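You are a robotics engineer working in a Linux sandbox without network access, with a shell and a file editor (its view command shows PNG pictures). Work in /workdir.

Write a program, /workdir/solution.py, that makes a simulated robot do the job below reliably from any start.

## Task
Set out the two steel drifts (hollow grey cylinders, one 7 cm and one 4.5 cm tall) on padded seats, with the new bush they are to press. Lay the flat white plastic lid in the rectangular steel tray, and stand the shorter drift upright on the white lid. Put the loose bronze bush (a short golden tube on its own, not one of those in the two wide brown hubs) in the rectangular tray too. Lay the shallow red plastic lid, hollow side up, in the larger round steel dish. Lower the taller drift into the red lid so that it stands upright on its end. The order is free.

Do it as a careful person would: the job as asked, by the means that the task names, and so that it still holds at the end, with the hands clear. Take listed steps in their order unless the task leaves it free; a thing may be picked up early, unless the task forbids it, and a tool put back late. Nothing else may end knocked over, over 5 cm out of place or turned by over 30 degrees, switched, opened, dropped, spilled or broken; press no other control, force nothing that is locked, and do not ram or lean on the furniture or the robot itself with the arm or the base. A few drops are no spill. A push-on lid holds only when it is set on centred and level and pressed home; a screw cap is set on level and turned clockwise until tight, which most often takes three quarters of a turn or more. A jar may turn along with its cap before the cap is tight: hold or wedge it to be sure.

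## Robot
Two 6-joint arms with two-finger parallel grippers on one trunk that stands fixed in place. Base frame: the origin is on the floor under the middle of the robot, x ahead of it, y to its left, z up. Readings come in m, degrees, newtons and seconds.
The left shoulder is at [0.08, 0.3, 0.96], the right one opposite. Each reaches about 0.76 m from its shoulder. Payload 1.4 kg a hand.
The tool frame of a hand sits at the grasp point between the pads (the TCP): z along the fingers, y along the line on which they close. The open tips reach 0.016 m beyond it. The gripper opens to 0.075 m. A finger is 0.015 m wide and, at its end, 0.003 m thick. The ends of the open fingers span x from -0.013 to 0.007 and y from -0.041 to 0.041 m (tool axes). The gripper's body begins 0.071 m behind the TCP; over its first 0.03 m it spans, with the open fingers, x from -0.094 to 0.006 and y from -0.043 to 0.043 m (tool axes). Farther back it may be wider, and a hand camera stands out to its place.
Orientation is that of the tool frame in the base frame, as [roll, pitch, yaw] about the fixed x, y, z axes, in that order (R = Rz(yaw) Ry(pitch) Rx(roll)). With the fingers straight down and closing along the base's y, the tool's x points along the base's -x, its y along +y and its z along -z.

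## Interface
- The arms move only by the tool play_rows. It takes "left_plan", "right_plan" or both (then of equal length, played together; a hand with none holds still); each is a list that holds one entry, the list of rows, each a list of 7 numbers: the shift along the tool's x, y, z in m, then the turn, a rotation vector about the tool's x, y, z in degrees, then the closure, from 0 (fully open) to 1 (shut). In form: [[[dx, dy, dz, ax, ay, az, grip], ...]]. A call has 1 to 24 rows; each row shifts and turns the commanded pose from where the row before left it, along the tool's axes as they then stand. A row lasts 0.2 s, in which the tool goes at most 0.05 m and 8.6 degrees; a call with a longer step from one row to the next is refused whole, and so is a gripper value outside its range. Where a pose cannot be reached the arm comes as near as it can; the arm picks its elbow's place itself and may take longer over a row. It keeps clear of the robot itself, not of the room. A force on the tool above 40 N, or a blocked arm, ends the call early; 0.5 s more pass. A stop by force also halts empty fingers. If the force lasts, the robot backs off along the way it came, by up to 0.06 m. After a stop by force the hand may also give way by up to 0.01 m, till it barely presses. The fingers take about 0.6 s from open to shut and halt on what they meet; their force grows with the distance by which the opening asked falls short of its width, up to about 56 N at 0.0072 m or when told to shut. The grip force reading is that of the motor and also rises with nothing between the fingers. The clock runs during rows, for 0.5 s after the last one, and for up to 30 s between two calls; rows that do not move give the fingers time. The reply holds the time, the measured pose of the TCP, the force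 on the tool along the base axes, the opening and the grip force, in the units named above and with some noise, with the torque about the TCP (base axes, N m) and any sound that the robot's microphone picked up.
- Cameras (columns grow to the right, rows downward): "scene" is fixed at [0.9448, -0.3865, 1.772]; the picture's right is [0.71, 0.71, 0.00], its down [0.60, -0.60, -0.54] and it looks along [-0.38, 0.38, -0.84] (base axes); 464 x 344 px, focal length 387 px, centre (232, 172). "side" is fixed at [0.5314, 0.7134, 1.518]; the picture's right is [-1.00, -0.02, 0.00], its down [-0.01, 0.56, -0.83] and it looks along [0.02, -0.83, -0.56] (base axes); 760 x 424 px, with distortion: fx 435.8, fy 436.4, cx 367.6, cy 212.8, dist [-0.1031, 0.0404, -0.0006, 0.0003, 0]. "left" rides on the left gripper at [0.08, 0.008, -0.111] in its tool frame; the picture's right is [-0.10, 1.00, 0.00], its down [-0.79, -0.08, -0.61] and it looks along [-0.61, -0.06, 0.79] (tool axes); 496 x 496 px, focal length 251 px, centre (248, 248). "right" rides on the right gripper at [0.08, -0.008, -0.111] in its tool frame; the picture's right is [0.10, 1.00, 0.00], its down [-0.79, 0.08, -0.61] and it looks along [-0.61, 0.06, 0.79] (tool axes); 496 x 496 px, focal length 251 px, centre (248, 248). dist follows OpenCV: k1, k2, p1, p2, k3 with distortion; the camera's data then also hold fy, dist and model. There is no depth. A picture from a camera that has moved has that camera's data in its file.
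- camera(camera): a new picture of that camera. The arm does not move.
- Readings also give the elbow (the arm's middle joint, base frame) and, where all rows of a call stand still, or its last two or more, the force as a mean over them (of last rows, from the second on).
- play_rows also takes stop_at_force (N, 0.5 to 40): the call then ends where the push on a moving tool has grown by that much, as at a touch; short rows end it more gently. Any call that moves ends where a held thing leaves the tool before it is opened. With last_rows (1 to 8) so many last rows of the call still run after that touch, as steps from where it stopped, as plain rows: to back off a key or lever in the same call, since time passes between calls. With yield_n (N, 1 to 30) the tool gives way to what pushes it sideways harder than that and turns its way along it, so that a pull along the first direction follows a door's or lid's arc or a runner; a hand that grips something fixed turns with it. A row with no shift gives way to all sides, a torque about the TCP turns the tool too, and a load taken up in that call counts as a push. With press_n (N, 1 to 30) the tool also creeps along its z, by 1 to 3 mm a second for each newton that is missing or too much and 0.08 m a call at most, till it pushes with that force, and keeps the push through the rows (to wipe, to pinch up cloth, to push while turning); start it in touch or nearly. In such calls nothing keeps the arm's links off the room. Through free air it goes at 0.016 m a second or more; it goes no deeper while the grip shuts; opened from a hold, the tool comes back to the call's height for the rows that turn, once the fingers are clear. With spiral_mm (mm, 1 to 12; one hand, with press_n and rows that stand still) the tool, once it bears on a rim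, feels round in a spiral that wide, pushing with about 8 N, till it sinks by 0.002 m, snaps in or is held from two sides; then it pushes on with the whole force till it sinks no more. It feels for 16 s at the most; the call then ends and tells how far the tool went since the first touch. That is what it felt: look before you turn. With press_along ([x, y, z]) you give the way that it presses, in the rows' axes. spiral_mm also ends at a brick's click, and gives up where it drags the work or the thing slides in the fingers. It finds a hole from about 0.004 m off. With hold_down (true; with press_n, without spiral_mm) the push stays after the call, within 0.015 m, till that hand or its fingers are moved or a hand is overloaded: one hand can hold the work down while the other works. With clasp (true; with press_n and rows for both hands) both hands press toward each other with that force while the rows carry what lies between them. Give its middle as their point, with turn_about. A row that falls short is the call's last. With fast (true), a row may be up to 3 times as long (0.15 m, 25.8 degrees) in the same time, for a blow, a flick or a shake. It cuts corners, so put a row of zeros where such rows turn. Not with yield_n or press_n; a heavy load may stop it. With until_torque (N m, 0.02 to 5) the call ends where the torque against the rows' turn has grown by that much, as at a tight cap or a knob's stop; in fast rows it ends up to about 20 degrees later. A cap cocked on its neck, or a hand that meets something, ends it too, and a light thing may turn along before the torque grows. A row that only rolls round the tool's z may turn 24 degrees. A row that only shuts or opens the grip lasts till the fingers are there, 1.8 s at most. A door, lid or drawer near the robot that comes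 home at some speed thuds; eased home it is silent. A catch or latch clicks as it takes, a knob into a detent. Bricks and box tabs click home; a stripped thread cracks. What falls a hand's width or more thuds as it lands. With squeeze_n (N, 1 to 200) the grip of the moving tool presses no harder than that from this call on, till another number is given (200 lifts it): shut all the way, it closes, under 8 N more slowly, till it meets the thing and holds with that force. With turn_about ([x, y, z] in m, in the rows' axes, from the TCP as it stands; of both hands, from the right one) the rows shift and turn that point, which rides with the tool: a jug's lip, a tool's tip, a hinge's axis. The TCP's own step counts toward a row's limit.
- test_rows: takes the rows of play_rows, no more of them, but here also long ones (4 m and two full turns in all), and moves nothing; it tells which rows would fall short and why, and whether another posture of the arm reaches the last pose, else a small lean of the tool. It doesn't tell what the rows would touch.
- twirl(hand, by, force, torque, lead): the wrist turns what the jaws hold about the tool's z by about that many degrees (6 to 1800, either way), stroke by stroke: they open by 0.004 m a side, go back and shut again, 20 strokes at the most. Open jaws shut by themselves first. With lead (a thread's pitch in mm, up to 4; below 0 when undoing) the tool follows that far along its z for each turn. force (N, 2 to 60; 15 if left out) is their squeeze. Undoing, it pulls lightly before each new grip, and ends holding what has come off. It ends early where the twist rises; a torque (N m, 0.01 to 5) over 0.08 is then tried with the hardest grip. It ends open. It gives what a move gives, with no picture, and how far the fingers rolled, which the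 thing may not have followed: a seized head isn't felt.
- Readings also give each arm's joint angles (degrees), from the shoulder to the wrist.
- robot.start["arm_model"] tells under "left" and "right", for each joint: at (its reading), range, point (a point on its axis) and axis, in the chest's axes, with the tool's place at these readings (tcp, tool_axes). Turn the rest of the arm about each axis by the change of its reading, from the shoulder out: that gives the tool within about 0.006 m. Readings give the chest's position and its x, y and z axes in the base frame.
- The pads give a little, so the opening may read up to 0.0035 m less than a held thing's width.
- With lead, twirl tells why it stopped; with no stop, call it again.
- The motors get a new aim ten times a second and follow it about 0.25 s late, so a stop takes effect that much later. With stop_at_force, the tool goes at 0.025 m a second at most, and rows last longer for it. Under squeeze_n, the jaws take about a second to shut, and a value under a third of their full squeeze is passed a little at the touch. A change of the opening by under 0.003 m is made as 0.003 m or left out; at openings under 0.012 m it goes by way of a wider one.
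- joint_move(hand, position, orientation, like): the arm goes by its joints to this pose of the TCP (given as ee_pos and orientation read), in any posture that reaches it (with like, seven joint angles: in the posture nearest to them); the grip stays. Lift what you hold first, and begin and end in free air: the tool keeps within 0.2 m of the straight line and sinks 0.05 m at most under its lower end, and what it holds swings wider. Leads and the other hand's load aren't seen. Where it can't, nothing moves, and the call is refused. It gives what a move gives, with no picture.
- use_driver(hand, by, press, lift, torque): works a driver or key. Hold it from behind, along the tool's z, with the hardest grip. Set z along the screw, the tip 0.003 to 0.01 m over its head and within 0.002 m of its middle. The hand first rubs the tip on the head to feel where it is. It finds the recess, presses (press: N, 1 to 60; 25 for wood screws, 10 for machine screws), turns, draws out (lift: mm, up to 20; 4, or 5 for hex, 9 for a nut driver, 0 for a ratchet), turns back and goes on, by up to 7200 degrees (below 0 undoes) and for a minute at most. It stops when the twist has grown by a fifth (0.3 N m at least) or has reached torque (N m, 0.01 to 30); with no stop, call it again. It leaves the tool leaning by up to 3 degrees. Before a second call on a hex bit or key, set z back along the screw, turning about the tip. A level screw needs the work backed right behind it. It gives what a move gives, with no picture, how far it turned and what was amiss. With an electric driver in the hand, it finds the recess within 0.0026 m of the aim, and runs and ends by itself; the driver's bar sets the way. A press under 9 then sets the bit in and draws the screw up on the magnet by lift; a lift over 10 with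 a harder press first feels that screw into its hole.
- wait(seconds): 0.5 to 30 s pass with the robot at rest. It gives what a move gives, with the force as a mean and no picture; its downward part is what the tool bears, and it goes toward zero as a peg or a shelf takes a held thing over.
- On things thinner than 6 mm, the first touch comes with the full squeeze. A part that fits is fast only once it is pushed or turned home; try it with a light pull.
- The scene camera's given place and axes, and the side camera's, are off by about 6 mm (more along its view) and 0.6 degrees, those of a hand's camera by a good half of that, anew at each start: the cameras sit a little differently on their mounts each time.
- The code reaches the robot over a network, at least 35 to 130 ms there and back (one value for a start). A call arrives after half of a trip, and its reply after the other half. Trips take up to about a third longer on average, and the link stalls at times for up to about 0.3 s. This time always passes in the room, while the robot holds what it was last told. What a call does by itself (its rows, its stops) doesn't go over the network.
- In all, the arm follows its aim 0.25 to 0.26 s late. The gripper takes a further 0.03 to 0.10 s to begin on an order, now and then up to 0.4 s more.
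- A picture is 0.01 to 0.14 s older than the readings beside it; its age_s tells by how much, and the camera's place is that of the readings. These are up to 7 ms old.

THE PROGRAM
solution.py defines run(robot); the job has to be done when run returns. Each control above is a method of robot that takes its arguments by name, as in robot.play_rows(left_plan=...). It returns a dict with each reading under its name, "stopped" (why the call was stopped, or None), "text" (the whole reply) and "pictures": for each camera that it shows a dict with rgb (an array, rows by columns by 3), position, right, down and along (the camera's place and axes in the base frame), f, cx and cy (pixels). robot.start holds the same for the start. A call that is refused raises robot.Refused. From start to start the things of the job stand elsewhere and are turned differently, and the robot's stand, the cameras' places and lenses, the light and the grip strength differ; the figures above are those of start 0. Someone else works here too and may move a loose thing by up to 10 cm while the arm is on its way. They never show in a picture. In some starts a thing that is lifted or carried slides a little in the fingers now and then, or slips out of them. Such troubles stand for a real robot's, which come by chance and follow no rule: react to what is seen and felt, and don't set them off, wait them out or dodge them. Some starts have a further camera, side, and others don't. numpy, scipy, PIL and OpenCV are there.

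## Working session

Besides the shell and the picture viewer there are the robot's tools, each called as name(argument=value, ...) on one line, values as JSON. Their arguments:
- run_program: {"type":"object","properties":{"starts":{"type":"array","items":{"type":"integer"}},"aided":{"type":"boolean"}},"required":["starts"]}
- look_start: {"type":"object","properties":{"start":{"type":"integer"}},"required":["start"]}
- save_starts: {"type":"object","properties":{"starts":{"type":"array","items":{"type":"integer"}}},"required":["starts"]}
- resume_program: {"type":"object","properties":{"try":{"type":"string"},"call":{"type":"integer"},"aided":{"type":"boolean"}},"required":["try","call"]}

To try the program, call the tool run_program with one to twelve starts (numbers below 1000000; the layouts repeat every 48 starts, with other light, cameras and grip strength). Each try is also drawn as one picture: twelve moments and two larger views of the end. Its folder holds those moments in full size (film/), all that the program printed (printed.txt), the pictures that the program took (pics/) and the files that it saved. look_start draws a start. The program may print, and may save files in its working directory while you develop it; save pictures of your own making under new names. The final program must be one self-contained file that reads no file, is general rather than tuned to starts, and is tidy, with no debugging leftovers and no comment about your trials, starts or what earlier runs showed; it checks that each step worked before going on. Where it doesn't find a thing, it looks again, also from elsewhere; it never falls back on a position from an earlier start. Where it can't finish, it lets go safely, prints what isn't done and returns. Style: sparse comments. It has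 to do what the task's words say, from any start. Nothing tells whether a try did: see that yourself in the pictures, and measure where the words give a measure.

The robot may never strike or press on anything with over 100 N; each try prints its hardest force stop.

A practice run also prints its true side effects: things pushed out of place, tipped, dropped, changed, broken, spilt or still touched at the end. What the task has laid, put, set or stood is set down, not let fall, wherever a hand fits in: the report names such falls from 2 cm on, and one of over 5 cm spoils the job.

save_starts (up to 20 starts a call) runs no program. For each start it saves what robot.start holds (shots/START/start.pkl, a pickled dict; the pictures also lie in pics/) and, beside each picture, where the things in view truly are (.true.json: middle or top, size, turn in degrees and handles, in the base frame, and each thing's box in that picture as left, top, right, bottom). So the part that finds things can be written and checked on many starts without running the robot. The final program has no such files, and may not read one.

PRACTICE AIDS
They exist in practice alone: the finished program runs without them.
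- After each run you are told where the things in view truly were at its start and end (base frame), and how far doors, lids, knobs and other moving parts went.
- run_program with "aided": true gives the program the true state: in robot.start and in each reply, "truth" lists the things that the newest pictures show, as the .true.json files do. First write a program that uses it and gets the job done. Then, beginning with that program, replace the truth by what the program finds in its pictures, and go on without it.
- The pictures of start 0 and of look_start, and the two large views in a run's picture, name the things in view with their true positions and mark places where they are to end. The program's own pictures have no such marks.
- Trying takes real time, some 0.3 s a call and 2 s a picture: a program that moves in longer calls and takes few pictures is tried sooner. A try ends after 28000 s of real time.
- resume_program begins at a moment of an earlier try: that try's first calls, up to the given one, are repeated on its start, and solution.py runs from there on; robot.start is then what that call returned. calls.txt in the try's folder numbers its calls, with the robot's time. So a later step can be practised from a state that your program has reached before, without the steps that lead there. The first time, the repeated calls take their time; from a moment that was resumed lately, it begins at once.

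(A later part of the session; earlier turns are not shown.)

run_program(starts=[204,205,206,207,208,209,210,211,212,213,214,215], aided=true)

```text
start 204: the program ran to its end; ended at 296 s after 201 calls; force stops 0; side effects: none; picture: runs/029_start204/film.png
truly, at the start (base frame, m): tub lid middle [0.603, -0.289, 0.902], turned 176.0 degrees; steel parts tray top [0.73, -0.13, 0.902], turned -90.0 degrees; bush drift middle [0.592, -0.062, 0.922], turned -32.0 degrees; spare bronze bush middle [0.59, -0.13, 0.91], turned -90.0 degrees; red lid middle [0.666, 0.292, 0.906], turned 179.0 degrees; dish top [0.73, 0.09, 0.914], turned -90.0 degrees; bush drift middle [0.557, 0.052, 0.935], turned 32.0 degrees; red lid top [0.666, 0.292, 0.904], turned 179.0 degrees; hex key middle [0.704, -0.484, 0.902], turned -175.0 degrees; steel parts tray middle [0.73, -0.13, 0.928], turned -90.0 degrees; steel parts dish middle [0.73, 0.09, 0.921], turned -90.0 degrees
truly, at the end (base frame, m): tub lid middle [0.747, -0.095, 0.906], turned 170.0 degrees; steel parts tray top [0.73, -0.13, 0.902], turned -90.0 degrees; bush drift middle [0.739, -0.1, 0.931], turned -38.0 degrees; spare bronze bush middle [0.733, -0.163, 0.914], turned -103.0 degrees; red lid middle [0.731, 0.09, 0.92], turned 162.0 degrees; dish top [0.73, 0.09, 0.914], turned -90.0 degrees; bush drift middle [0.738, 0.091, 0.953], turned 42.0 degrees; red lid top [0.731, 0.09, 0.918], turned 162.0 degrees; hex key middle [0.704, -0.484, 0.902], turned -175.0 degrees; steel parts tray middle [0.73, -0.13, 0.928], turned -90.0 degrees; steel parts dish middle [0.73, 0.09, 0.921], turned -90.0 degrees
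truly, parts that move: pliers handle turns from 0 (shut) to 24 (open) degrees: -0 at the start, -0 to -0 on the way, -0 at the end; test key slides from 0 (shut) to 2 (open) mm: -0 at the start, -0 to -0 on the way, -0 at the end; tester on key slides from 0 (shut) to 2 (open) mm: -0 at the start, -0 to -0 on the way, -0 at the end; bath heat key slides from 0 (shut) to 2 (open) mm: -0 at the start, -0 to -0 on the way, -0 at the end; bath start key slides from 0 (shut) to 2 (open) mm: -0 at the start, -0 to -0 on the way, -0 at the end
pending []

start 205: the program ran to its end; ended at 345 s after 219 calls; force stops 0; side effects: none; picture: runs/029_start205/film.png
truly, at the start (base frame, m): tub lid middle [0.579, -0.247, 0.902], turned -124.0 degrees; steel parts tray top [0.73, -0.13, 0.902], turned -90.0 degrees; bush drift middle [0.566, -0.074, 0.922], turned 76.0 degrees; spare bronze bush middle [0.59, -0.13, 0.91], turned -90.0 degrees; red lid middle [0.579, 0.196, 0.906], turned 4.0 degrees; dish top [0.719, 0.076, 0.914], turned 86.0 degrees; bush drift middle [0.649, 0.204, 0.935], turned 97.0 degrees; red lid top [0.579, 0.196, 0.904], turned 4.0 degrees; hex key middle [0.704, -0.484, 0.902], turned -175.0 degrees; steel parts tray middle [0.73, -0.13, 0.928], turned -90.0 degrees; steel parts dish middle [0.719, 0.076, 0.921], turned 86.0 degrees
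truly, at the end (base frame, m): tub lid middle [0.748, -0.103, 0.906], turned -135.0 degrees; steel parts tray top [0.727, -0.131, 0.902], turned -91.0 degrees; bush drift middle [0.739, -0.099, 0.931], turned 68.0 degrees; spare bronze bush middle [0.73, -0.171, 0.914], turned -172.0 degrees; red lid middle [0.726, 0.071, 0.92], turned 5.0 degrees; dish top [0.719, 0.076, 0.914], turned 86.0 degrees; bush drift middle [0.729, 0.07, 0.953], turned 87.0 degrees; red lid top [0.726, 0.071, 0.918], turned 5.0 degrees; hex key middle [0.704, -0.484, 0.902], turned -175.0 degrees; steel parts tray middle [0.727, -0.131, 0.928], turned -91.0 degrees; steel parts dish middle [0.719, 0.076, 0.921], turned 86.0 degrees
truly, parts that move: pliers handle turns from 0 (shut) to 24 (open) degrees: -0 at the start, -0 to -0 on the way, -0 at the end; test key slides from 0 (shut) to 2 (open) mm: -0 at the start, -0 to -0 on the way, -0 at the end; tester on key slides from 0 (shut) to 2 (open) mm: -0 at the start, -0 to -0 on the way, -0 at the end; bath heat key slides from 0 (shut) to 2 (open) mm: -0 at the start, -0 to -0 on the way, -0 at the end; bath start key slides from 0 (shut) to 2 (open) mm: -0 at the start, -0 to -0 on the way, -0 at the end
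pending []

start 206: the program ran to its end; ended at 666 s after 406 calls; force stops 0; side effects: none; picture: runs/029_start206/film.png
truly, at the start (base frame, m): tub lid middle [0.531, -0.283, 0.902], turned -157.0 degrees; steel parts tray top [0.68, -0.13, 0.902], turned -90.0 degrees; bush drift middle [0.544, -0.016, 0.922], turned 68.0 degrees; spare bronze bush middle [0.54, -0.13, 0.91], turned -90.0 degrees; red lid middle [0.545, 0.303, 0.906], turned -174.0 degrees; dish top [0.665, 0.076, 0.914], turned 99.0 degrees; bush drift middle [0.527, 0.121, 0.935], turned -9.0 degrees; red lid top [0.545, 0.303, 0.904], turned -174.0 degrees; steel parts dish middle [0.665, 0.076, 0.921], turned 99.0 degrees; clutch drum middle [0.671, -0.809, 0.94], turned -90.0 degrees; ring pliers middle [0.794, -0.478, 0.906], turned -90.0 degrees; funnel middle [0.83, 0.19, 0.962], turned -90.0 degrees; shift solenoid middle [0.722, -0.71, 1.011], turned -158.0 degrees; pliers handle middle [0.781, -0.526, 0.906], turned to -0.0 degrees (shut 0.0, open 24.0)
truly, at the end (base frame, m): tub lid middle [0.7, -0.098, 0.906], turned -172.0 degrees; steel parts tray top [0.68, -0.13, 0.902], turned -90.0 degrees; bush drift middle [0.553, -0.045, 0.922], turned 135.0 degrees; spare bronze bush middle [0.683, -0.163, 0.914], turned -104.0 degrees; red lid middle [0.664, 0.077, 0.92], turned -166.0 degrees; dish top [0.665, 0.076, 0.914], turned 99.0 degrees; bush drift middle [0.668, 0.076, 0.953], turned -7.0 degrees; red lid top [0.664, 0.077, 0.918], turned -166.0 degrees; steel parts dish middle [0.665, 0.076, 0.921], turned 99.0 degrees
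truly, parts that move: pliers handle turns from 0 (shut) to 24 (open) degrees: -0 at the start, -0 to -0 on the way, -0 at the end; test key slides from 0 (shut) to 2 (open) mm: -0 at the start, -0 to -0 on the way, -0 at the end; tester on key slides from 0 (shut) to 2 (open) mm: -0 at the start, -0 to -0 on the way, -0 at the end
Setback: the white lid is not where it was.
pending ['white lid', 'short drift']

start 207: the program ran to its end; ended at 480 s after 293 calls; force stops 0; side effects: none; picture: runs/029_start207/film.png
truly, at the start (base frame, m): tub lid middle [0.527, -0.171, 0.902], turned 67.0 degrees; steel parts tray top [0.68, -0.03, 0.902], turned -90.0 degrees; bush drift middle [0.556, 0.048, 0.922], turned -158.0 degrees; spare bronze bush middle [0.54, -0.03, 0.91], turned -90.0 degrees; red lid middle [0.542, 0.227, 0.906], turned 168.0 degrees; dish top [0.677, 0.197, 0.914], turned -96.0 degrees; bush drift middle [0.513, 0.132, 0.935], turned 83.0 degrees; red lid top [0.542, 0.227, 0.904], turned 168.0 degrees; steel parts dish middle [0.677, 0.197, 0.921], turned -96.0 degrees; ring pliers middle [0.794, -0.378, 0.906], turned -90.0 degrees; steel parts tray middle [0.68, -0.03, 0.928], turned -90.0 degrees; pliers handle middle [0.781, -0.426, 0.906], turned to -0.0 degrees (shut 0.0, open 24.0); funnel middle [0.83, 0.29, 0.962], turned -90.0 degrees
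truly, at the end (base frame, m): tub lid middle [0.701, -0.013, 0.906], turned 77.0 degrees; steel parts tray top [0.68, -0.03, 0.902], turned -90.0 degrees; bush drift middle [0.687, -0.006, 0.931], turned 174.0 degrees; spare bronze bush middle [0.678, -0.071, 0.914], turned -122.0 degrees; red lid middle [0.683, 0.197, 0.92], turned 167.0 degrees; dish top [0.677, 0.197, 0.914], turned -96.0 degrees; bush drift middle [0.688, 0.198, 0.953], turned 122.0 degrees; red lid top [0.683, 0.197, 0.918], turned 167.0 degrees; hex key middle [0.654, -0.384, 0.902], turned -175.0 degrees; steel parts dish middle [0.677, 0.197, 0.921], turned -96.0 degrees; ring pliers middle [0.794, -0.378, 0.906], turned -90.0 degrees; steel parts tray middle [0.68, -0.03, 0.928], turned -90.0 degrees
truly, parts that move: pliers handle turns from 0 (shut) to 24 (open) degrees: -0 at the start, -0 to -0 on the way, -0 at the end; test key slides from 0 (shut) to 2 (open) mm: -0 at the start, -0 to -0 on the way, -0 at the end; tester on key slides from 0 (shut) to 2 (open) mm: -0 at the start, -0 to -0 on the way, -0 at the end
Setback: the white lid is not where it was.
Setback: the left hand was stopped.
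pending []

start 208: the program ran to its end; ended at 361 s after 246 calls; force stops 0; side effects: none; picture: runs/029_start208/film.png
truly, at the start (base frame, m): tub lid middle [0.577, -0.261, 0.902], turned -12.0 degrees; steel parts tray top [0.73, -0.18, 0.902], turned -90.0 degrees; bush drift middle [0.615, -0.05, 0.922], turned -129.0 degrees; spare bronze bush middle [0.59, -0.18, 0.91], turned -90.0 degrees; red lid middle [0.571, 0.222, 0.906], turned 120.0 degrees; dish top [0.73, 0.04, 0.914], turned -90.0 degrees; bush drift middle [0.594, 0.061, 0.935], turned -17.0 degrees; red lid top [0.571, 0.222, 0.904], turned 120.0 degrees; steel parts tray middle [0.73, -0.18, 0.928], turned -90.0 degrees; hex key middle [0.704, -0.534, 0.902], turned -175.0 degrees; steel parts dish middle [0.73, 0.04, 0.921], turned -90.0 degrees
truly, at the end (base frame, m): tub lid middle [0.751, -0.151, 0.906], turned -12.0 degrees; steel parts tray top [0.73, -0.18, 0.902], turned -90.0 degrees; bush drift middle [0.746, -0.141, 0.931], turned -147.0 degrees; spare bronze bush middle [0.738, -0.211, 0.914], turned -103.0 degrees; red lid middle [0.726, 0.044, 0.92], turned 97.0 degrees; dish top [0.73, 0.04, 0.914], turned -90.0 degrees; bush drift middle [0.73, 0.044, 0.953], turned -14.0 degrees; red lid top [0.726, 0.044, 0.918], turned 97.0 degrees; steel parts tray middle [0.73, -0.18, 0.928], turned -90.0 degrees; hex key middle [0.704, -0.534, 0.902], turned -175.0 degrees
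truly, parts that move: pliers handle turns from 0 (shut) to 24 (open) degrees: -0 at the start, -0 to -0 on the way, -0 at the end; test key slides from 0 (shut) to 2 (open) mm: -0 at the start, -0 to -0 on the way, -0 at the end; tester on key slides from 0 (shut) to 2 (open) mm: -0 at the start, -0 to -0 on the way, -0 at the end; bath heat key slides from 0 (shut) to 2 (open) mm: -0 at the start, -0 to -0 on the way, -0 at the end
Setback: the left hand was stopped.
pending []

start 209: the program ran to its end; ended at 320 s after 214 calls; force stops 0; side effects: none; picture: runs/029_start209/film.png
truly, at the start (base frame, m): tub lid middle [0.588, -0.223, 0.902], turned 76.0 degrees; steel parts tray top [0.73, -0.13, 0.902], turned -90.0 degrees; bush drift middle [0.605, -0.035, 0.922], turned -129.0 degrees; spare bronze bush middle [0.59, -0.13, 0.91], turned -90.0 degrees; red lid middle [0.603, 0.25, 0.906], turned -149.0 degrees; dish top [0.695, 0.094, 0.914], turned 0.0 degrees; bush drift middle [0.588, 0.131, 0.935], turned -2.0 degrees; red lid top [0.603, 0.25, 0.904], turned -149.0 degrees; hex key middle [0.704, -0.484, 0.902], turned -175.0 degrees; steel parts dish middle [0.695, 0.094, 0.921], turned 0.0 degrees; steel parts tray middle [0.73, -0.13, 0.928], turned -90.0 degrees
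truly, at the end (base frame, m): tub lid middle [0.749, -0.101, 0.906], turned 75.0 degrees; steel parts tray top [0.73, -0.13, 0.902], turned -90.0 degrees; bush drift middle [0.736, -0.108, 0.931], turned -139.0 degrees; spare bronze bush middle [0.726, -0.162, 0.914], turned -103.0 degrees; red lid middle [0.7, 0.089, 0.92], turned -153.0 degrees; dish top [0.695, 0.094, 0.914], turned 0.0 degrees; bush drift middle [0.7, 0.088, 0.953], turned -3.0 degrees; red lid top [0.7, 0.089, 0.918], turned -153.0 degrees; hex key middle [0.704, -0.484, 0.902], turned -175.0 degrees; steel parts dish middle [0.695, 0.094, 0.921], turned 0.0 degrees; steel parts tray middle [0.73, -0.13, 0.928], turned -90.0 degrees
truly, parts that move: pliers handle turns from 0 (shut) to 24 (open) degrees: -0 at the start, -0 to -0 on the way, -0 at the end; test key slides from 0 (shut) to 2 (open) mm: -0 at the start, -0 to -0 on the way, -0 at the end; tester on key slides from 0 (shut) to 2 (open) mm: -0 at the start, -0 to -0 on the way, -0 at the end
pending []

start 210: the program ran to its end; ended at 340 s after 223 calls; force stops 0; side effects: none; picture: runs/029_start210/film.png
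truly, at the start (base frame, m): tub lid middle [0.528, -0.245, 0.902], turned -67.0 degrees; steel parts tray top [0.68, -0.13, 0.902], turned -90.0 degrees; bush drift middle [0.532, -0.017, 0.922], turned 115.0 degrees; spare bronze bush middle [0.54, -0.13, 0.91], turned -90.0 degrees; red lid middle [0.59, 0.275, 0.906], turned 101.0 degrees; dish top [0.68, 0.09, 0.914], turned -90.0 degrees; bush drift middle [0.571, 0.106, 0.935], turned -78.0 degrees; red lid top [0.59, 0.275, 0.904], turned 101.0 degrees; hex key middle [0.654, -0.484, 0.902], turned -175.0 degrees; steel parts tray middle [0.68, -0.13, 0.928], turned -90.0 degrees; steel parts dish middle [0.68, 0.09, 0.921], turned -90.0 degrees; ring pliers middle [0.794, -0.478, 0.906], turned -90.0 degrees; pliers handle middle [0.781, -0.526, 0.906], turned to -0.0 degrees (shut 0.0, open 24.0); funnel middle [0.83, 0.19, 0.962], turned -90.0 degrees
truly, at the end (base frame, m): tub lid middle [0.697, -0.095, 0.906], turned -82.0 degrees; steel parts tray top [0.68, -0.13, 0.902], turned -90.0 degrees; bush drift middle [0.7, -0.088, 0.931], turned 101.0 degrees; spare bronze bush middle [0.673, -0.163, 0.914], turned -103.0 degrees; red lid middle [0.679, 0.09, 0.92], turned 78.0 degrees; dish top [0.68, 0.09, 0.914], turned -90.0 degrees; bush drift middle [0.682, 0.089, 0.953], turned -65.0 degrees; red lid top [0.679, 0.09, 0.918], turned 78.0 degrees; hex key middle [0.654, -0.484, 0.902], turned -175.0 degrees; steel parts tray middle [0.68, -0.13, 0.928], turned -90.0 degrees; steel parts dish middle [0.68, 0.09, 0.921], turned -90.0 degrees
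truly, parts that move: pliers handle turns from 0 (shut) to 24 (open) degrees: -0 at the start, -0 to -0 on the way, -0 at the end; test key slides from 0 (shut) to 2 (open) mm: -0 at the start, -0 to -0 on the way, -0 at the end; tester on key slides from 0 (shut) to 2 (open) mm: -0 at the start, -0 to -0 on the way, -0 at the end; bath heat key slides from 0 (shut) to 2 (open) mm: -0 at the start, -0 to -0 on the way, -0 at the end; bath start key slides from 0 (shut) to 2 (open) mm: -0 at the start, -0 to -0 on the way, -0 at the end
Setback: the white lid is not where it was.
pending []

start 211: the program ran to its end; ended at 310 s after 209 calls; force stops 0; side effects: none; picture: runs/029_start211/film.png
truly, at the start (base frame, m): tub lid middle [0.574, -0.288, 0.902], turned -164.0 degrees; steel parts tray top [0.73, -0.18, 0.902], turned -90.0 degrees; bush drift middle [0.594, -0.06, 0.922], turned 86.0 degrees; spare bronze bush middle [0.59, -0.18, 0.91], turned -90.0 degrees; red lid middle [0.604, 0.251, 0.906], turned -119.0 degrees; dish top [0.73, 0.04, 0.914], turned -90.0 degrees; bush drift middle [0.579, 0.024, 0.935], turned 41.0 degrees; red lid top [0.604, 0.251, 0.904], turned -119.0 degrees; steel parts tray middle [0.73, -0.18, 0.928], turned -90.0 degrees; hex key middle [0.704, -0.534, 0.902], turned -175.0 degrees; steel parts dish middle [0.73, 0.04, 0.921], turned -90.0 degrees
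truly, at the end (base frame, m): tub lid middle [0.74, -0.147, 0.906], turned -175.0 degrees; steel parts tray top [0.726, -0.18, 0.902], turned -90.0 degrees; bush drift middle [0.731, -0.144, 0.931], turned 75.0 degrees; spare bronze bush middle [0.715, -0.217, 0.914], turned -96.0 degrees; red lid middle [0.723, 0.048, 0.92], turned -135.0 degrees; dish top [0.73, 0.04, 0.914], turned -90.0 degrees; bush drift middle [0.729, 0.047, 0.953], turned 47.0 degrees; red lid top [0.723, 0.048, 0.918], turned -135.0 degrees; steel parts tray middle [0.726, -0.18, 0.928], turned -90.0 degrees; hex key middle [0.704, -0.534, 0.902], turned -175.0 degrees
truly, parts that move: pliers handle turns from 0 (shut) to 24 (open) degrees: -0 at the start, -0 to -0 on the way, -0 at the end; test key slides from 0 (shut) to 2 (open) mm: -0 at the start, -0 to -0 on the way, -0 at the end; tester on key slides from 0 (shut) to 2 (open) mm: -0 at the start, -0 to -0 on the way, -0 at the end; bath heat key slides from 0 (shut) to 2 (open) mm: -0 at the start, -0 to -0 on the way, -0 at the end
pending []

start 212: the program ran to its end; ended at 330 s after 212 calls; force stops 0; side effects: none; picture: runs/029_start212/film.png
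truly, at the start (base frame, m): tub lid middle [0.538, -0.304, 0.902], turned -81.0 degrees; steel parts tray top [0.68, -0.18, 0.902], turned -90.0 degrees; bush drift middle [0.508, -0.121, 0.922], turned 123.0 degrees; spare bronze bush middle [0.54, -0.18, 0.91], turned -90.0 degrees; red lid middle [0.684, 0.2, 0.906], turned 90.0 degrees; dish top [0.659, 0.053, 0.914], turned -100.0 degrees; bush drift middle [0.524, -0.003, 0.935], turned 29.0 degrees; red lid top [0.684, 0.2, 0.904], turned 90.0 degrees; steel parts dish middle [0.659, 0.053, 0.921], turned -100.0 degrees
truly, at the end (base frame, m): tub lid middle [0.701, -0.143, 0.906], turned -102.0 degrees; steel parts tray top [0.68, -0.18, 0.902], turned -90.0 degrees; bush drift middle [0.709, -0.138, 0.931], turned 114.0 degrees; spare bronze bush middle [0.681, -0.211, 0.914], turned -117.0 degrees; red lid middle [0.657, 0.051, 0.92], turned 82.0 degrees; dish top [0.659, 0.053, 0.914], turned -100.0 degrees; bush drift middle [0.661, 0.051, 0.953], turned 39.0 degrees; red lid top [0.657, 0.051, 0.918], turned 82.0 degrees; steel parts dish middle [0.659, 0.053, 0.921], turned -100.0 degrees
truly, parts that move: pliers handle turns from 0 (shut) to 24 (open) degrees: -0 at the start, -0 to -0 on the way, -0 at the end; test key slides from 0 (shut) to 2 (open) mm: -0 at the start, -0 to -0 on the way, -0 at the end; tester on key slides from 0 (shut) to 2 (open) mm: -0 at the start, -0 to -0 on the way, -0 at the end; bath heat key slides from 0 (shut) to 2 (open) mm: -0 at the start, -0 to -0 on the way, -0 at the end
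pending []

start 213: the program ran to its end; ended at 345 s after 225 calls; force stops 0; side effects: none; picture: runs/029_start213/film.png
truly, at the start (base frame, m): tub lid middle [0.592, -0.264, 0.902], turned -3.0 degrees; steel parts tray top [0.73, -0.18, 0.902], turned -90.0 degrees; bush drift middle [0.614, -0.128, 0.922], turned 87.0 degrees; spare bronze bush middle [0.59, -0.18, 0.91], turned -90.0 degrees; red lid middle [0.579, 0.21, 0.906], turned -146.0 degrees; dish top [0.717, 0.055, 0.914], turned -73.0 degrees; bush drift middle [0.579, 0.05, 0.935], turned 87.0 degrees; red lid top [0.579, 0.21, 0.904], turned -146.0 degrees; steel parts tray middle [0.73, -0.18, 0.928], turned -90.0 degrees; hex key middle [0.704, -0.534, 0.902], turned -175.0 degrees; steel parts dish middle [0.717, 0.055, 0.921], turned -73.0 degrees
truly, at the end (base frame, m): tub lid middle [0.75, -0.154, 0.906], turned -10.0 degrees; steel parts tray top [0.729, -0.18, 0.902], turned -90.0 degrees; bush drift middle [0.748, -0.15, 0.931], turned 85.0 degrees; spare bronze bush middle [0.725, -0.212, 0.914], turned -110.0 degrees; red lid middle [0.707, 0.052, 0.92], turned -157.0 degrees; dish top [0.717, 0.055, 0.914], turned -73.0 degrees; bush drift middle [0.712, 0.053, 0.953], turned 91.0 degrees; red lid top [0.707, 0.052, 0.918], turned -157.0 degrees; steel parts tray middle [0.729, -0.18, 0.928], turned -90.0 degrees; hex key middle [0.704, -0.534, 0.902], turned -175.0 degrees
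truly, parts that move: pliers handle turns from 0 (shut) to 24 (open) degrees: -0 at the start, -0 to -0 on the way, -0 at the end; test key slides from 0 (shut) to 2 (open) mm: -0 at the start, -0 to -0 on the way, -0 at the end; tester on key slides from 0 (shut) to 2 (open) mm: -0 at the start, -0 to -0 on the way, -0 at the end; bath heat key slides from 0 (shut) to 2 (open) mm: -0 at the start, -0 to -0 on the way, -0 at the end
Setback: the white lid is not where it was.
pending []

start 214: the program ran to its end; ended at 306 s after 207 calls; force stops 0; side effects: none; picture: runs/029_start214/film.png
truly, at the start (base frame, m): tub lid middle [0.526, -0.252, 0.902], turned 179.0 degrees; steel parts tray top [0.68, -0.13, 0.902], turned -90.0 degrees; bush drift middle [0.516, -0.05, 0.922], turned -109.0 degrees; spare bronze bush middle [0.54, -0.13, 0.91], turned -90.0 degrees; red lid middle [0.662, 0.244, 0.906], turned 19.0 degrees; dish top [0.661, 0.071, 0.914], turned 107.0 degrees; bush drift middle [0.535, 0.139, 0.935], turned -101.0 degrees; red lid top [0.662, 0.244, 0.904], turned 19.0 degrees; hex key middle [0.654, -0.484, 0.902], turned -175.0 degrees; steel parts tray middle [0.68, -0.13, 0.928], turned -90.0 degrees; steel parts dish middle [0.661, 0.071, 0.921], turned 107.0 degrees; ring pliers middle [0.794, -0.478, 0.906], turned -90.0 degrees; pliers handle middle [0.781, -0.526, 0.906], turned to -0.0 degrees (shut 0.0, open 24.0); funnel middle [0.83, 0.19, 0.962], turned -90.0 degrees
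truly, at the end (base frame, m): tub lid middle [0.699, -0.106, 0.906], turned -147.0 degrees; steel parts tray top [0.679, -0.13, 0.902], turned -90.0 degrees; bush drift middle [0.706, -0.101, 0.931], turned -120.0 degrees; spare bronze bush middle [0.689, -0.171, 0.914], turned -115.0 degrees; red lid middle [0.66, 0.065, 0.92], turned 18.0 degrees; dish top [0.661, 0.071, 0.914], turned 107.0 degrees; bush drift middle [0.658, 0.063, 0.953], turned -103.0 degrees; red lid top [0.66, 0.065, 0.918], turned 18.0 degrees; hex key middle [0.654, -0.484, 0.902], turned -175.0 degrees; steel parts tray middle [0.679, -0.13, 0.928], turned -90.0 degrees; steel parts dish middle [0.661, 0.071, 0.921], turned 107.0 degrees
truly, parts that move: pliers handle turns from 0 (shut) to 24 (open) degrees: -0 at the start, -0 to -0 on the way, -0 at the end; test key slides from 0 (shut) to 2 (open) mm: -0 at the start, -0 to -0 on the way, -0 at the end; tester on key slides from 0 (shut) to 2 (open) mm: -0 at the start, -0 to -0 on the way, -0 at the end; bath heat key slides from 0 (shut) to 2 (open) mm: -0 at the start, -0 to -0 on the way, -0 at the end
pending []

start 215: the program ran to its end; ended at 313 s after 213 calls; force stops 0; side effects: none; picture: runs/029_start215/film.png
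truly, at the start (base frame, m): tub lid middle [0.524, -0.279, 0.902], turned -73.0 degrees; steel parts tray top [0.68, -0.13, 0.902], turned -90.0 degrees; bush drift middle [0.509, 0.006, 0.922], turned 31.0 degrees; spare bronze bush middle [0.54, -0.13, 0.91], turned -90.0 degrees; red lid middle [0.532, 0.291, 0.906], turned 97.0 degrees; dish top [0.68, 0.09, 0.914], turned -90.0 degrees; bush drift middle [0.57, 0.056, 0.935], turned -41.0 degrees; red lid top [0.532, 0.291, 0.904], turned 97.0 degrees; hex key middle [0.654, -0.484, 0.902], turned -175.0 degrees; steel parts dish middle [0.68, 0.09, 0.921], turned -90.0 degrees; ring pliers middle [0.794, -0.478, 0.906], turned -90.0 degrees; clutch drum middle [0.671, -0.809, 0.94], turned -90.0 degrees; funnel middle [0.83, 0.19, 0.962], turned -90.0 degrees
truly, at the end (base frame, m): tub lid middle [0.693, -0.097, 0.906], turned -85.0 degrees; steel parts tray top [0.679, -0.13, 0.902], turned -90.0 degrees; bush drift middle [0.699, -0.093, 0.931], turned 15.0 degrees; spare bronze bush middle [0.67, -0.164, 0.914], turned -106.0 degrees; red lid middle [0.682, 0.086, 0.92], turned 81.0 degrees; dish top [0.68, 0.09, 0.914], turned -90.0 degrees; bush drift middle [0.686, 0.085, 0.953], turned -35.0 degrees; red lid top [0.682, 0.086, 0.918], turned 81.0 degrees; hex key middle [0.654, -0.484, 0.902], turned -175.0 degrees; steel parts dish middle [0.68, 0.09, 0.921], turned -90.0 degrees
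truly, parts that move: pliers handle turns from 0 (shut) to 24 (open) degrees: -0 at the start, -0 to -0 on the way, -0 at the end; test key slides from 0 (shut) to 2 (open) mm: -0 at the start, -0 to -0 on the way, -0 at the end; tester on key slides from 0 (shut) to 2 (open) mm: -0 at the start, -0 to -0 on the way, -0 at the end; bath heat key slides from 0 (shut) to 2 (open) mm: -0 at the start, -0 to -0 on the way, -0 at the end
pending []
```

```bash
cd /workdir; grep -E "SURVEY|SETBACK|OPTION" runs/029_start206/out.txt | cut -c1-250; echo; grep -E "SURVEY|SETBACK|OPTION" runs/029_start207/out.txt | cut -c1-200; echo;  grep -E "SURVEY|SETBACK|OPTION" runs/029_start208/out.txt | cut -c1-200; cat /tmp/look.py
```

```text
SURVEY 10 tr23(5,8) di20(3,6) re36(5,6) wh18(7,5) bu31(5,6) sh23(5,5) ta29(5,7) missing []
#10 OPTION white lid right seat_goal 0.0114 None None None
#13 SETBACK the white lid is not where it was
SURVEY 22 tr21(4,9) di20(3,6) re36(5,6) bu36(3,6) sh23(5,6) ta27(5,7) wh21(5,3) missing []
#22 OPTION white lid right seat_goal 0.0114 None None None
SURVEY 66 tr21(4,7) di20(3,5) re37(3,5) bu36(4,3) sh20(5,3) ta28(5,5) wh9(7,5) missing []
#66 OPTION bush right seat_goal 0.0107 [ 0.539 -0.129  0.923] az20 t49 0.0550 0.0280
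SURVEY 102 tr19(4,7) di20(3,4) re37(3,5) sh19(4,3) ta27(4,5) wh8(9,6) bu39(3,4) missing []
#102 OPTION short drift right seat_goal 0.0115 [ 0.544 -0.015  0.937] az30 t58 0.0750 0.0360
SURVEY 140 tr19(6,9) di20(3,5) re36(3,5) ta28(4,5) wh0(5,7) bu38(4,5) sh22(4,5) missing []
#140 OPTION red lid left seat_goal 0.0090 [0.543 0.308 0.919] az1 t43 0.0750 0.0680
SURVEY 178 tr20(7,7) di19(4,5) ta27(5,5) wh-0(4,7) bu37(4,5) sh23(5,5) re36(3,6) missing []
#178 OPTION tall drift left seat_goal 0.0118 [0.528 0.127 0.959] az-20 t52 0.0750 0.0320
SURVEY 215 tr20(6,7) di18(4,4) bu36(4,4) re27(3,5) ta14(4,5) wh12(136,149) sh22(6,4) missing []
#215 OPTION short drift right aside_goal 0.0059 [ 0.711 -0.095  0.944] az24 t60 0.0750 0.0360
SURVEY 256 tr20(6,8) di18(4,6) bu37(4,4) re27(3,6) ta10(4,5) wh8(138,151) sh17(5,4) missing []
#256 OPTION short drift left aside_goal 0.0060 [ 0.555 -0.064  0.922] az-55 t46 0.0550 0.0360
SURVEY 295 tr20(8,9) di18(5,6) bu39(5,6) re27(4,6) ta14(5,6) wh10(136,148) sh24(6,5) missing []
#295 OPTION short drift right aside_goal 0.0060 [ 0.534 -0.044  0.925] az24 t41 0.0750 0.0360
SURVEY 333 tr17(8,9) di18(5,6) bu39(5,5) re27(5,7) ta12(6,6) wh11(135,149) sh19(6,5) missing []
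#333 OPTION short drift right aside_goal 0.0060 [ 0.546 -0.054  0.927] az-29 t49 0.0550 0.0360
SURVEY 370 tr17(8,9) di17(4,7) bu38(5,5) re27(5,7) ta13(6,6) wh13(135,149) sh19(6,5) missing []
#370 OPTION white lid left seat_goal -0.1675 None None None
SURVEY 378 tr22(5,8) di19(4,7) bu45(5,6) re29(4,7) ta17(5,6) wh12(137,149) sh20(6,4) missing []
#378 OPTION white lid left seat_goal -0.1644 None None None
SURVEY 386 tr20(6,10) di17(3,5) bu25(5,5) re25(4,5) ta11(5,5) wh11(138,151) sh11(5,5) missing []
#386 OPTION white lid left seat_goal -0.1645 None None None
SURVEY 396 tr22(6,8) di18(5,6) bu39(4,5) re26(4,6) ta13(4,5) wh9(138,152) sh17(6,4) missing []
#396 OPTION white lid left seat_goal -0.1644 None None None
SURVEY 404 tr21(7,8) di18(5,6) bu36(5,5) re27(5,6) ta11(6,6) wh10(136,150) sh18(6,4) missing []
#404 OPTION white lid left seat_goal -0.1664 None None None

SURVEY 10 tr18(1,-2) di17(0,-3) re30(-0,-2) wh19(-3,1) bu41(-2,-1) sh20(-1,-2) ta24(0,-2) missing []
#10 OPTION white lid right seat_goal 0.0114 None None None
#19 SETBACK the white lid is not where it was
SURVEY 28 tr16(0,-1) di17(0,-2) re31(-0,-2) bu43(-1,-2) sh19(-1,-2) ta24(0,-2) wh13(-2,-2) missing []
#28 OPTION white lid right seat_goal 0.0114 None None None
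SURVEY 78 tr18(-2,-1) di17(-3,-3) re31(-3,-2) bu42(-4,-2) sh17(-4,-2) ta25(-2,-2) wh16(-1,2) missing []
#78 OPTION bush right seat_goal 0.0055 [ 0.529 -0.035  0.922] az29 t55 0.0550 0.0280
SURVEY 113 tr17(-2,-2) di17(-3,-3) re31(-3,-1) sh16(-4,-2) ta24(-2,-1) wh14(-1,2) bu32(-6,-3) missing []
#113 OPTION short drift left seat_goal 0.0044 [0.546 0.045 0.936] az13 t61 0.0750 0.0360
SURVEY 153 tr18(-1,-2) di17(-1,-3) re30(-2,-2) ta25(-1,-2) wh7(-2,-0) bu29(-5,-3) sh23(-4,-2) missing []
#153 OPTION red lid left seat_goal 0.0116 [0.535 0.226 0.918] az-9 t46 0.0750 0.0680
SURVEY 191 tr18(0,-1) di17(-0,-3) ta24(-1,-3) wh7(-1,1) bu28(-5,-2) sh23(-4,-2) re29(-1,-4) missing []
#191 OPTION tall drift left seat_goal 0.0120 [0.509 0.13  0.959] az-21 t49 0.0750 0.0320
#206 SETBACK the left hand was stopped
SURVEY 221 tr22(-1,-1) di25(0,-2) wh10(-2,1) bu40(-5,-2) sh33(-4,-2) re42(-1,-4) ta37(-2,-2)T90/90 missing []
#221 OPTION tall drift left turning_goal 0.0039 [0.545 0.117 0.92 ] az-63 t35 0.0750 0.0320
SURVEY 255 tr19(-1,-2) di18(-0,-3) wh9(-1,1) bu30(-5,-2) sh23(-5,-2) re29(-2,-4) ta18(-1,-3)T90/90 missing []
#255 OPTION tall drift left seat_goal 0.0104 [0.526 0.28  0.928] az68 t31 0.0750 0.0320
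SURVEY 293 tr18(-1,-1) di14(-1,-2) wh8(-2,1) bu30(-5,-1) sh24(-5,-1) re18(-3,-3) ta9(-1,-3) missing []

SURVEY 10 tr23(2,-4) di16(3,-4) re31(2,-3) wh15(-1,-5) bu39(-1,-6) sh21(1,-5) ta26(2,-5) missing []
#10 OPTION white lid right seat_goal 0.0114 None None None
SURVEY 61 tr21(-1,-4) di16(1,-5) re30(1,-3) bu41(-3,-6) sh21(-1,-6) ta26(1,-5) wh11(1,-0) missing []
#61 OPTION bush right seat_goal 0.0083 [ 0.579 -0.188  0.922] az12 t55 0.0550 0.0280
SURVEY 99 tr20(-0,-6) di15(1,-5) re30(1,-3) sh23(-0,-6) ta26(1,-5) wh11(1,1) bu31(-3,-5) missing []
#99 OPTION short drift right seat_goal 0.0102 [ 0.609 -0.058  0.936] az24 t61 0.0750 0.0360
SURVEY 139 tr20(1,-3) di17(1,-5) re30(0,-3) ta25(1,-5) wh6(0,-5) bu32(-2,-6) sh25(-0,-6) missing []
#139 OPTION red lid left seat_goal 0.0012 [0.564 0.22  0.918] az-9 t52 0.0750 0.0680
#154 SETBACK the left hand was stopped
SURVEY 167 tr24(3,-3) di18(1,-5) ta36(1,-6) wh7(0,-3) bu37(-1,-6) sh29(-1,-6) re50(0,-5) missing []
#167 OPTION red lid left seat_goal 0.0012 [0.615 0.157 0.918] az-14 t52 0.0750 0.0680
SURVEY 207 tr20(2,-4) di15(2,-4) ta26(1,-6) wh6(-0,-0) bu31(-1,-7) sh25(-0,-6) re28(0,-6) missing []
#207 OPTION tall drift left seat_goal 0.0111 [0.588 0.058 0.956] az-25 t67 0.0750 0.0320
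SURVEY 246 tr19(2,-4) di13(2,-4) wh6(0,-1) bu32(-1,-6) sh26(-1,-6) re18(0,-5) ta12(-1,-6) missing []
# usage: look.py RUN call,call,... [k] : logged pictures w/ truth of drifts and tray
import sys,pickle,cv2,numpy as np,glob
np.set_printoptions(precision=3,suppress=True,linewidth=200)
d=glob.glob('runs/'+sys.argv[1]+'*')[0]; st,LOG,M=pickle.load(open(d+'/log.pkl','rb')); ims=[]
for n in map(int,sys.argv[2].split(',')):
    _,cam,r=min(LOG,key=lambda l:abs(l[0]-n)); im=r['pictures'][cam]['rgb'][:,:,::-1].copy(); im=cv2.resize(im,None,fx=496/im.shape[0],fy=496/im.shape[0]); cv2.putText(im,'%d %s'%(_,cam),(5,20),0,.6,(0,255,255),2); ims.append(im)
    print(_,cam,[(t['name'][-10:],t.get('centre'),t.get('yaw'),t.get('tilt')) for t in r.get('truth',[]) if t['name'] in ('bush drift','steel parts tray') and 'centre' in t])
c=int(sys.argv[3]) if len(sys.argv)>3 else 3
rows=[np.hstack(ims[i:i+c]) for i in range(0,len(ims),c)]; w=max(r.shape[1] for r in rows)
cv2.imwrite('dev/m.png',np.vstack([cv2.copyMakeBorder(r,0,0,0,w-r.shape[1],0) for r in rows]))
```

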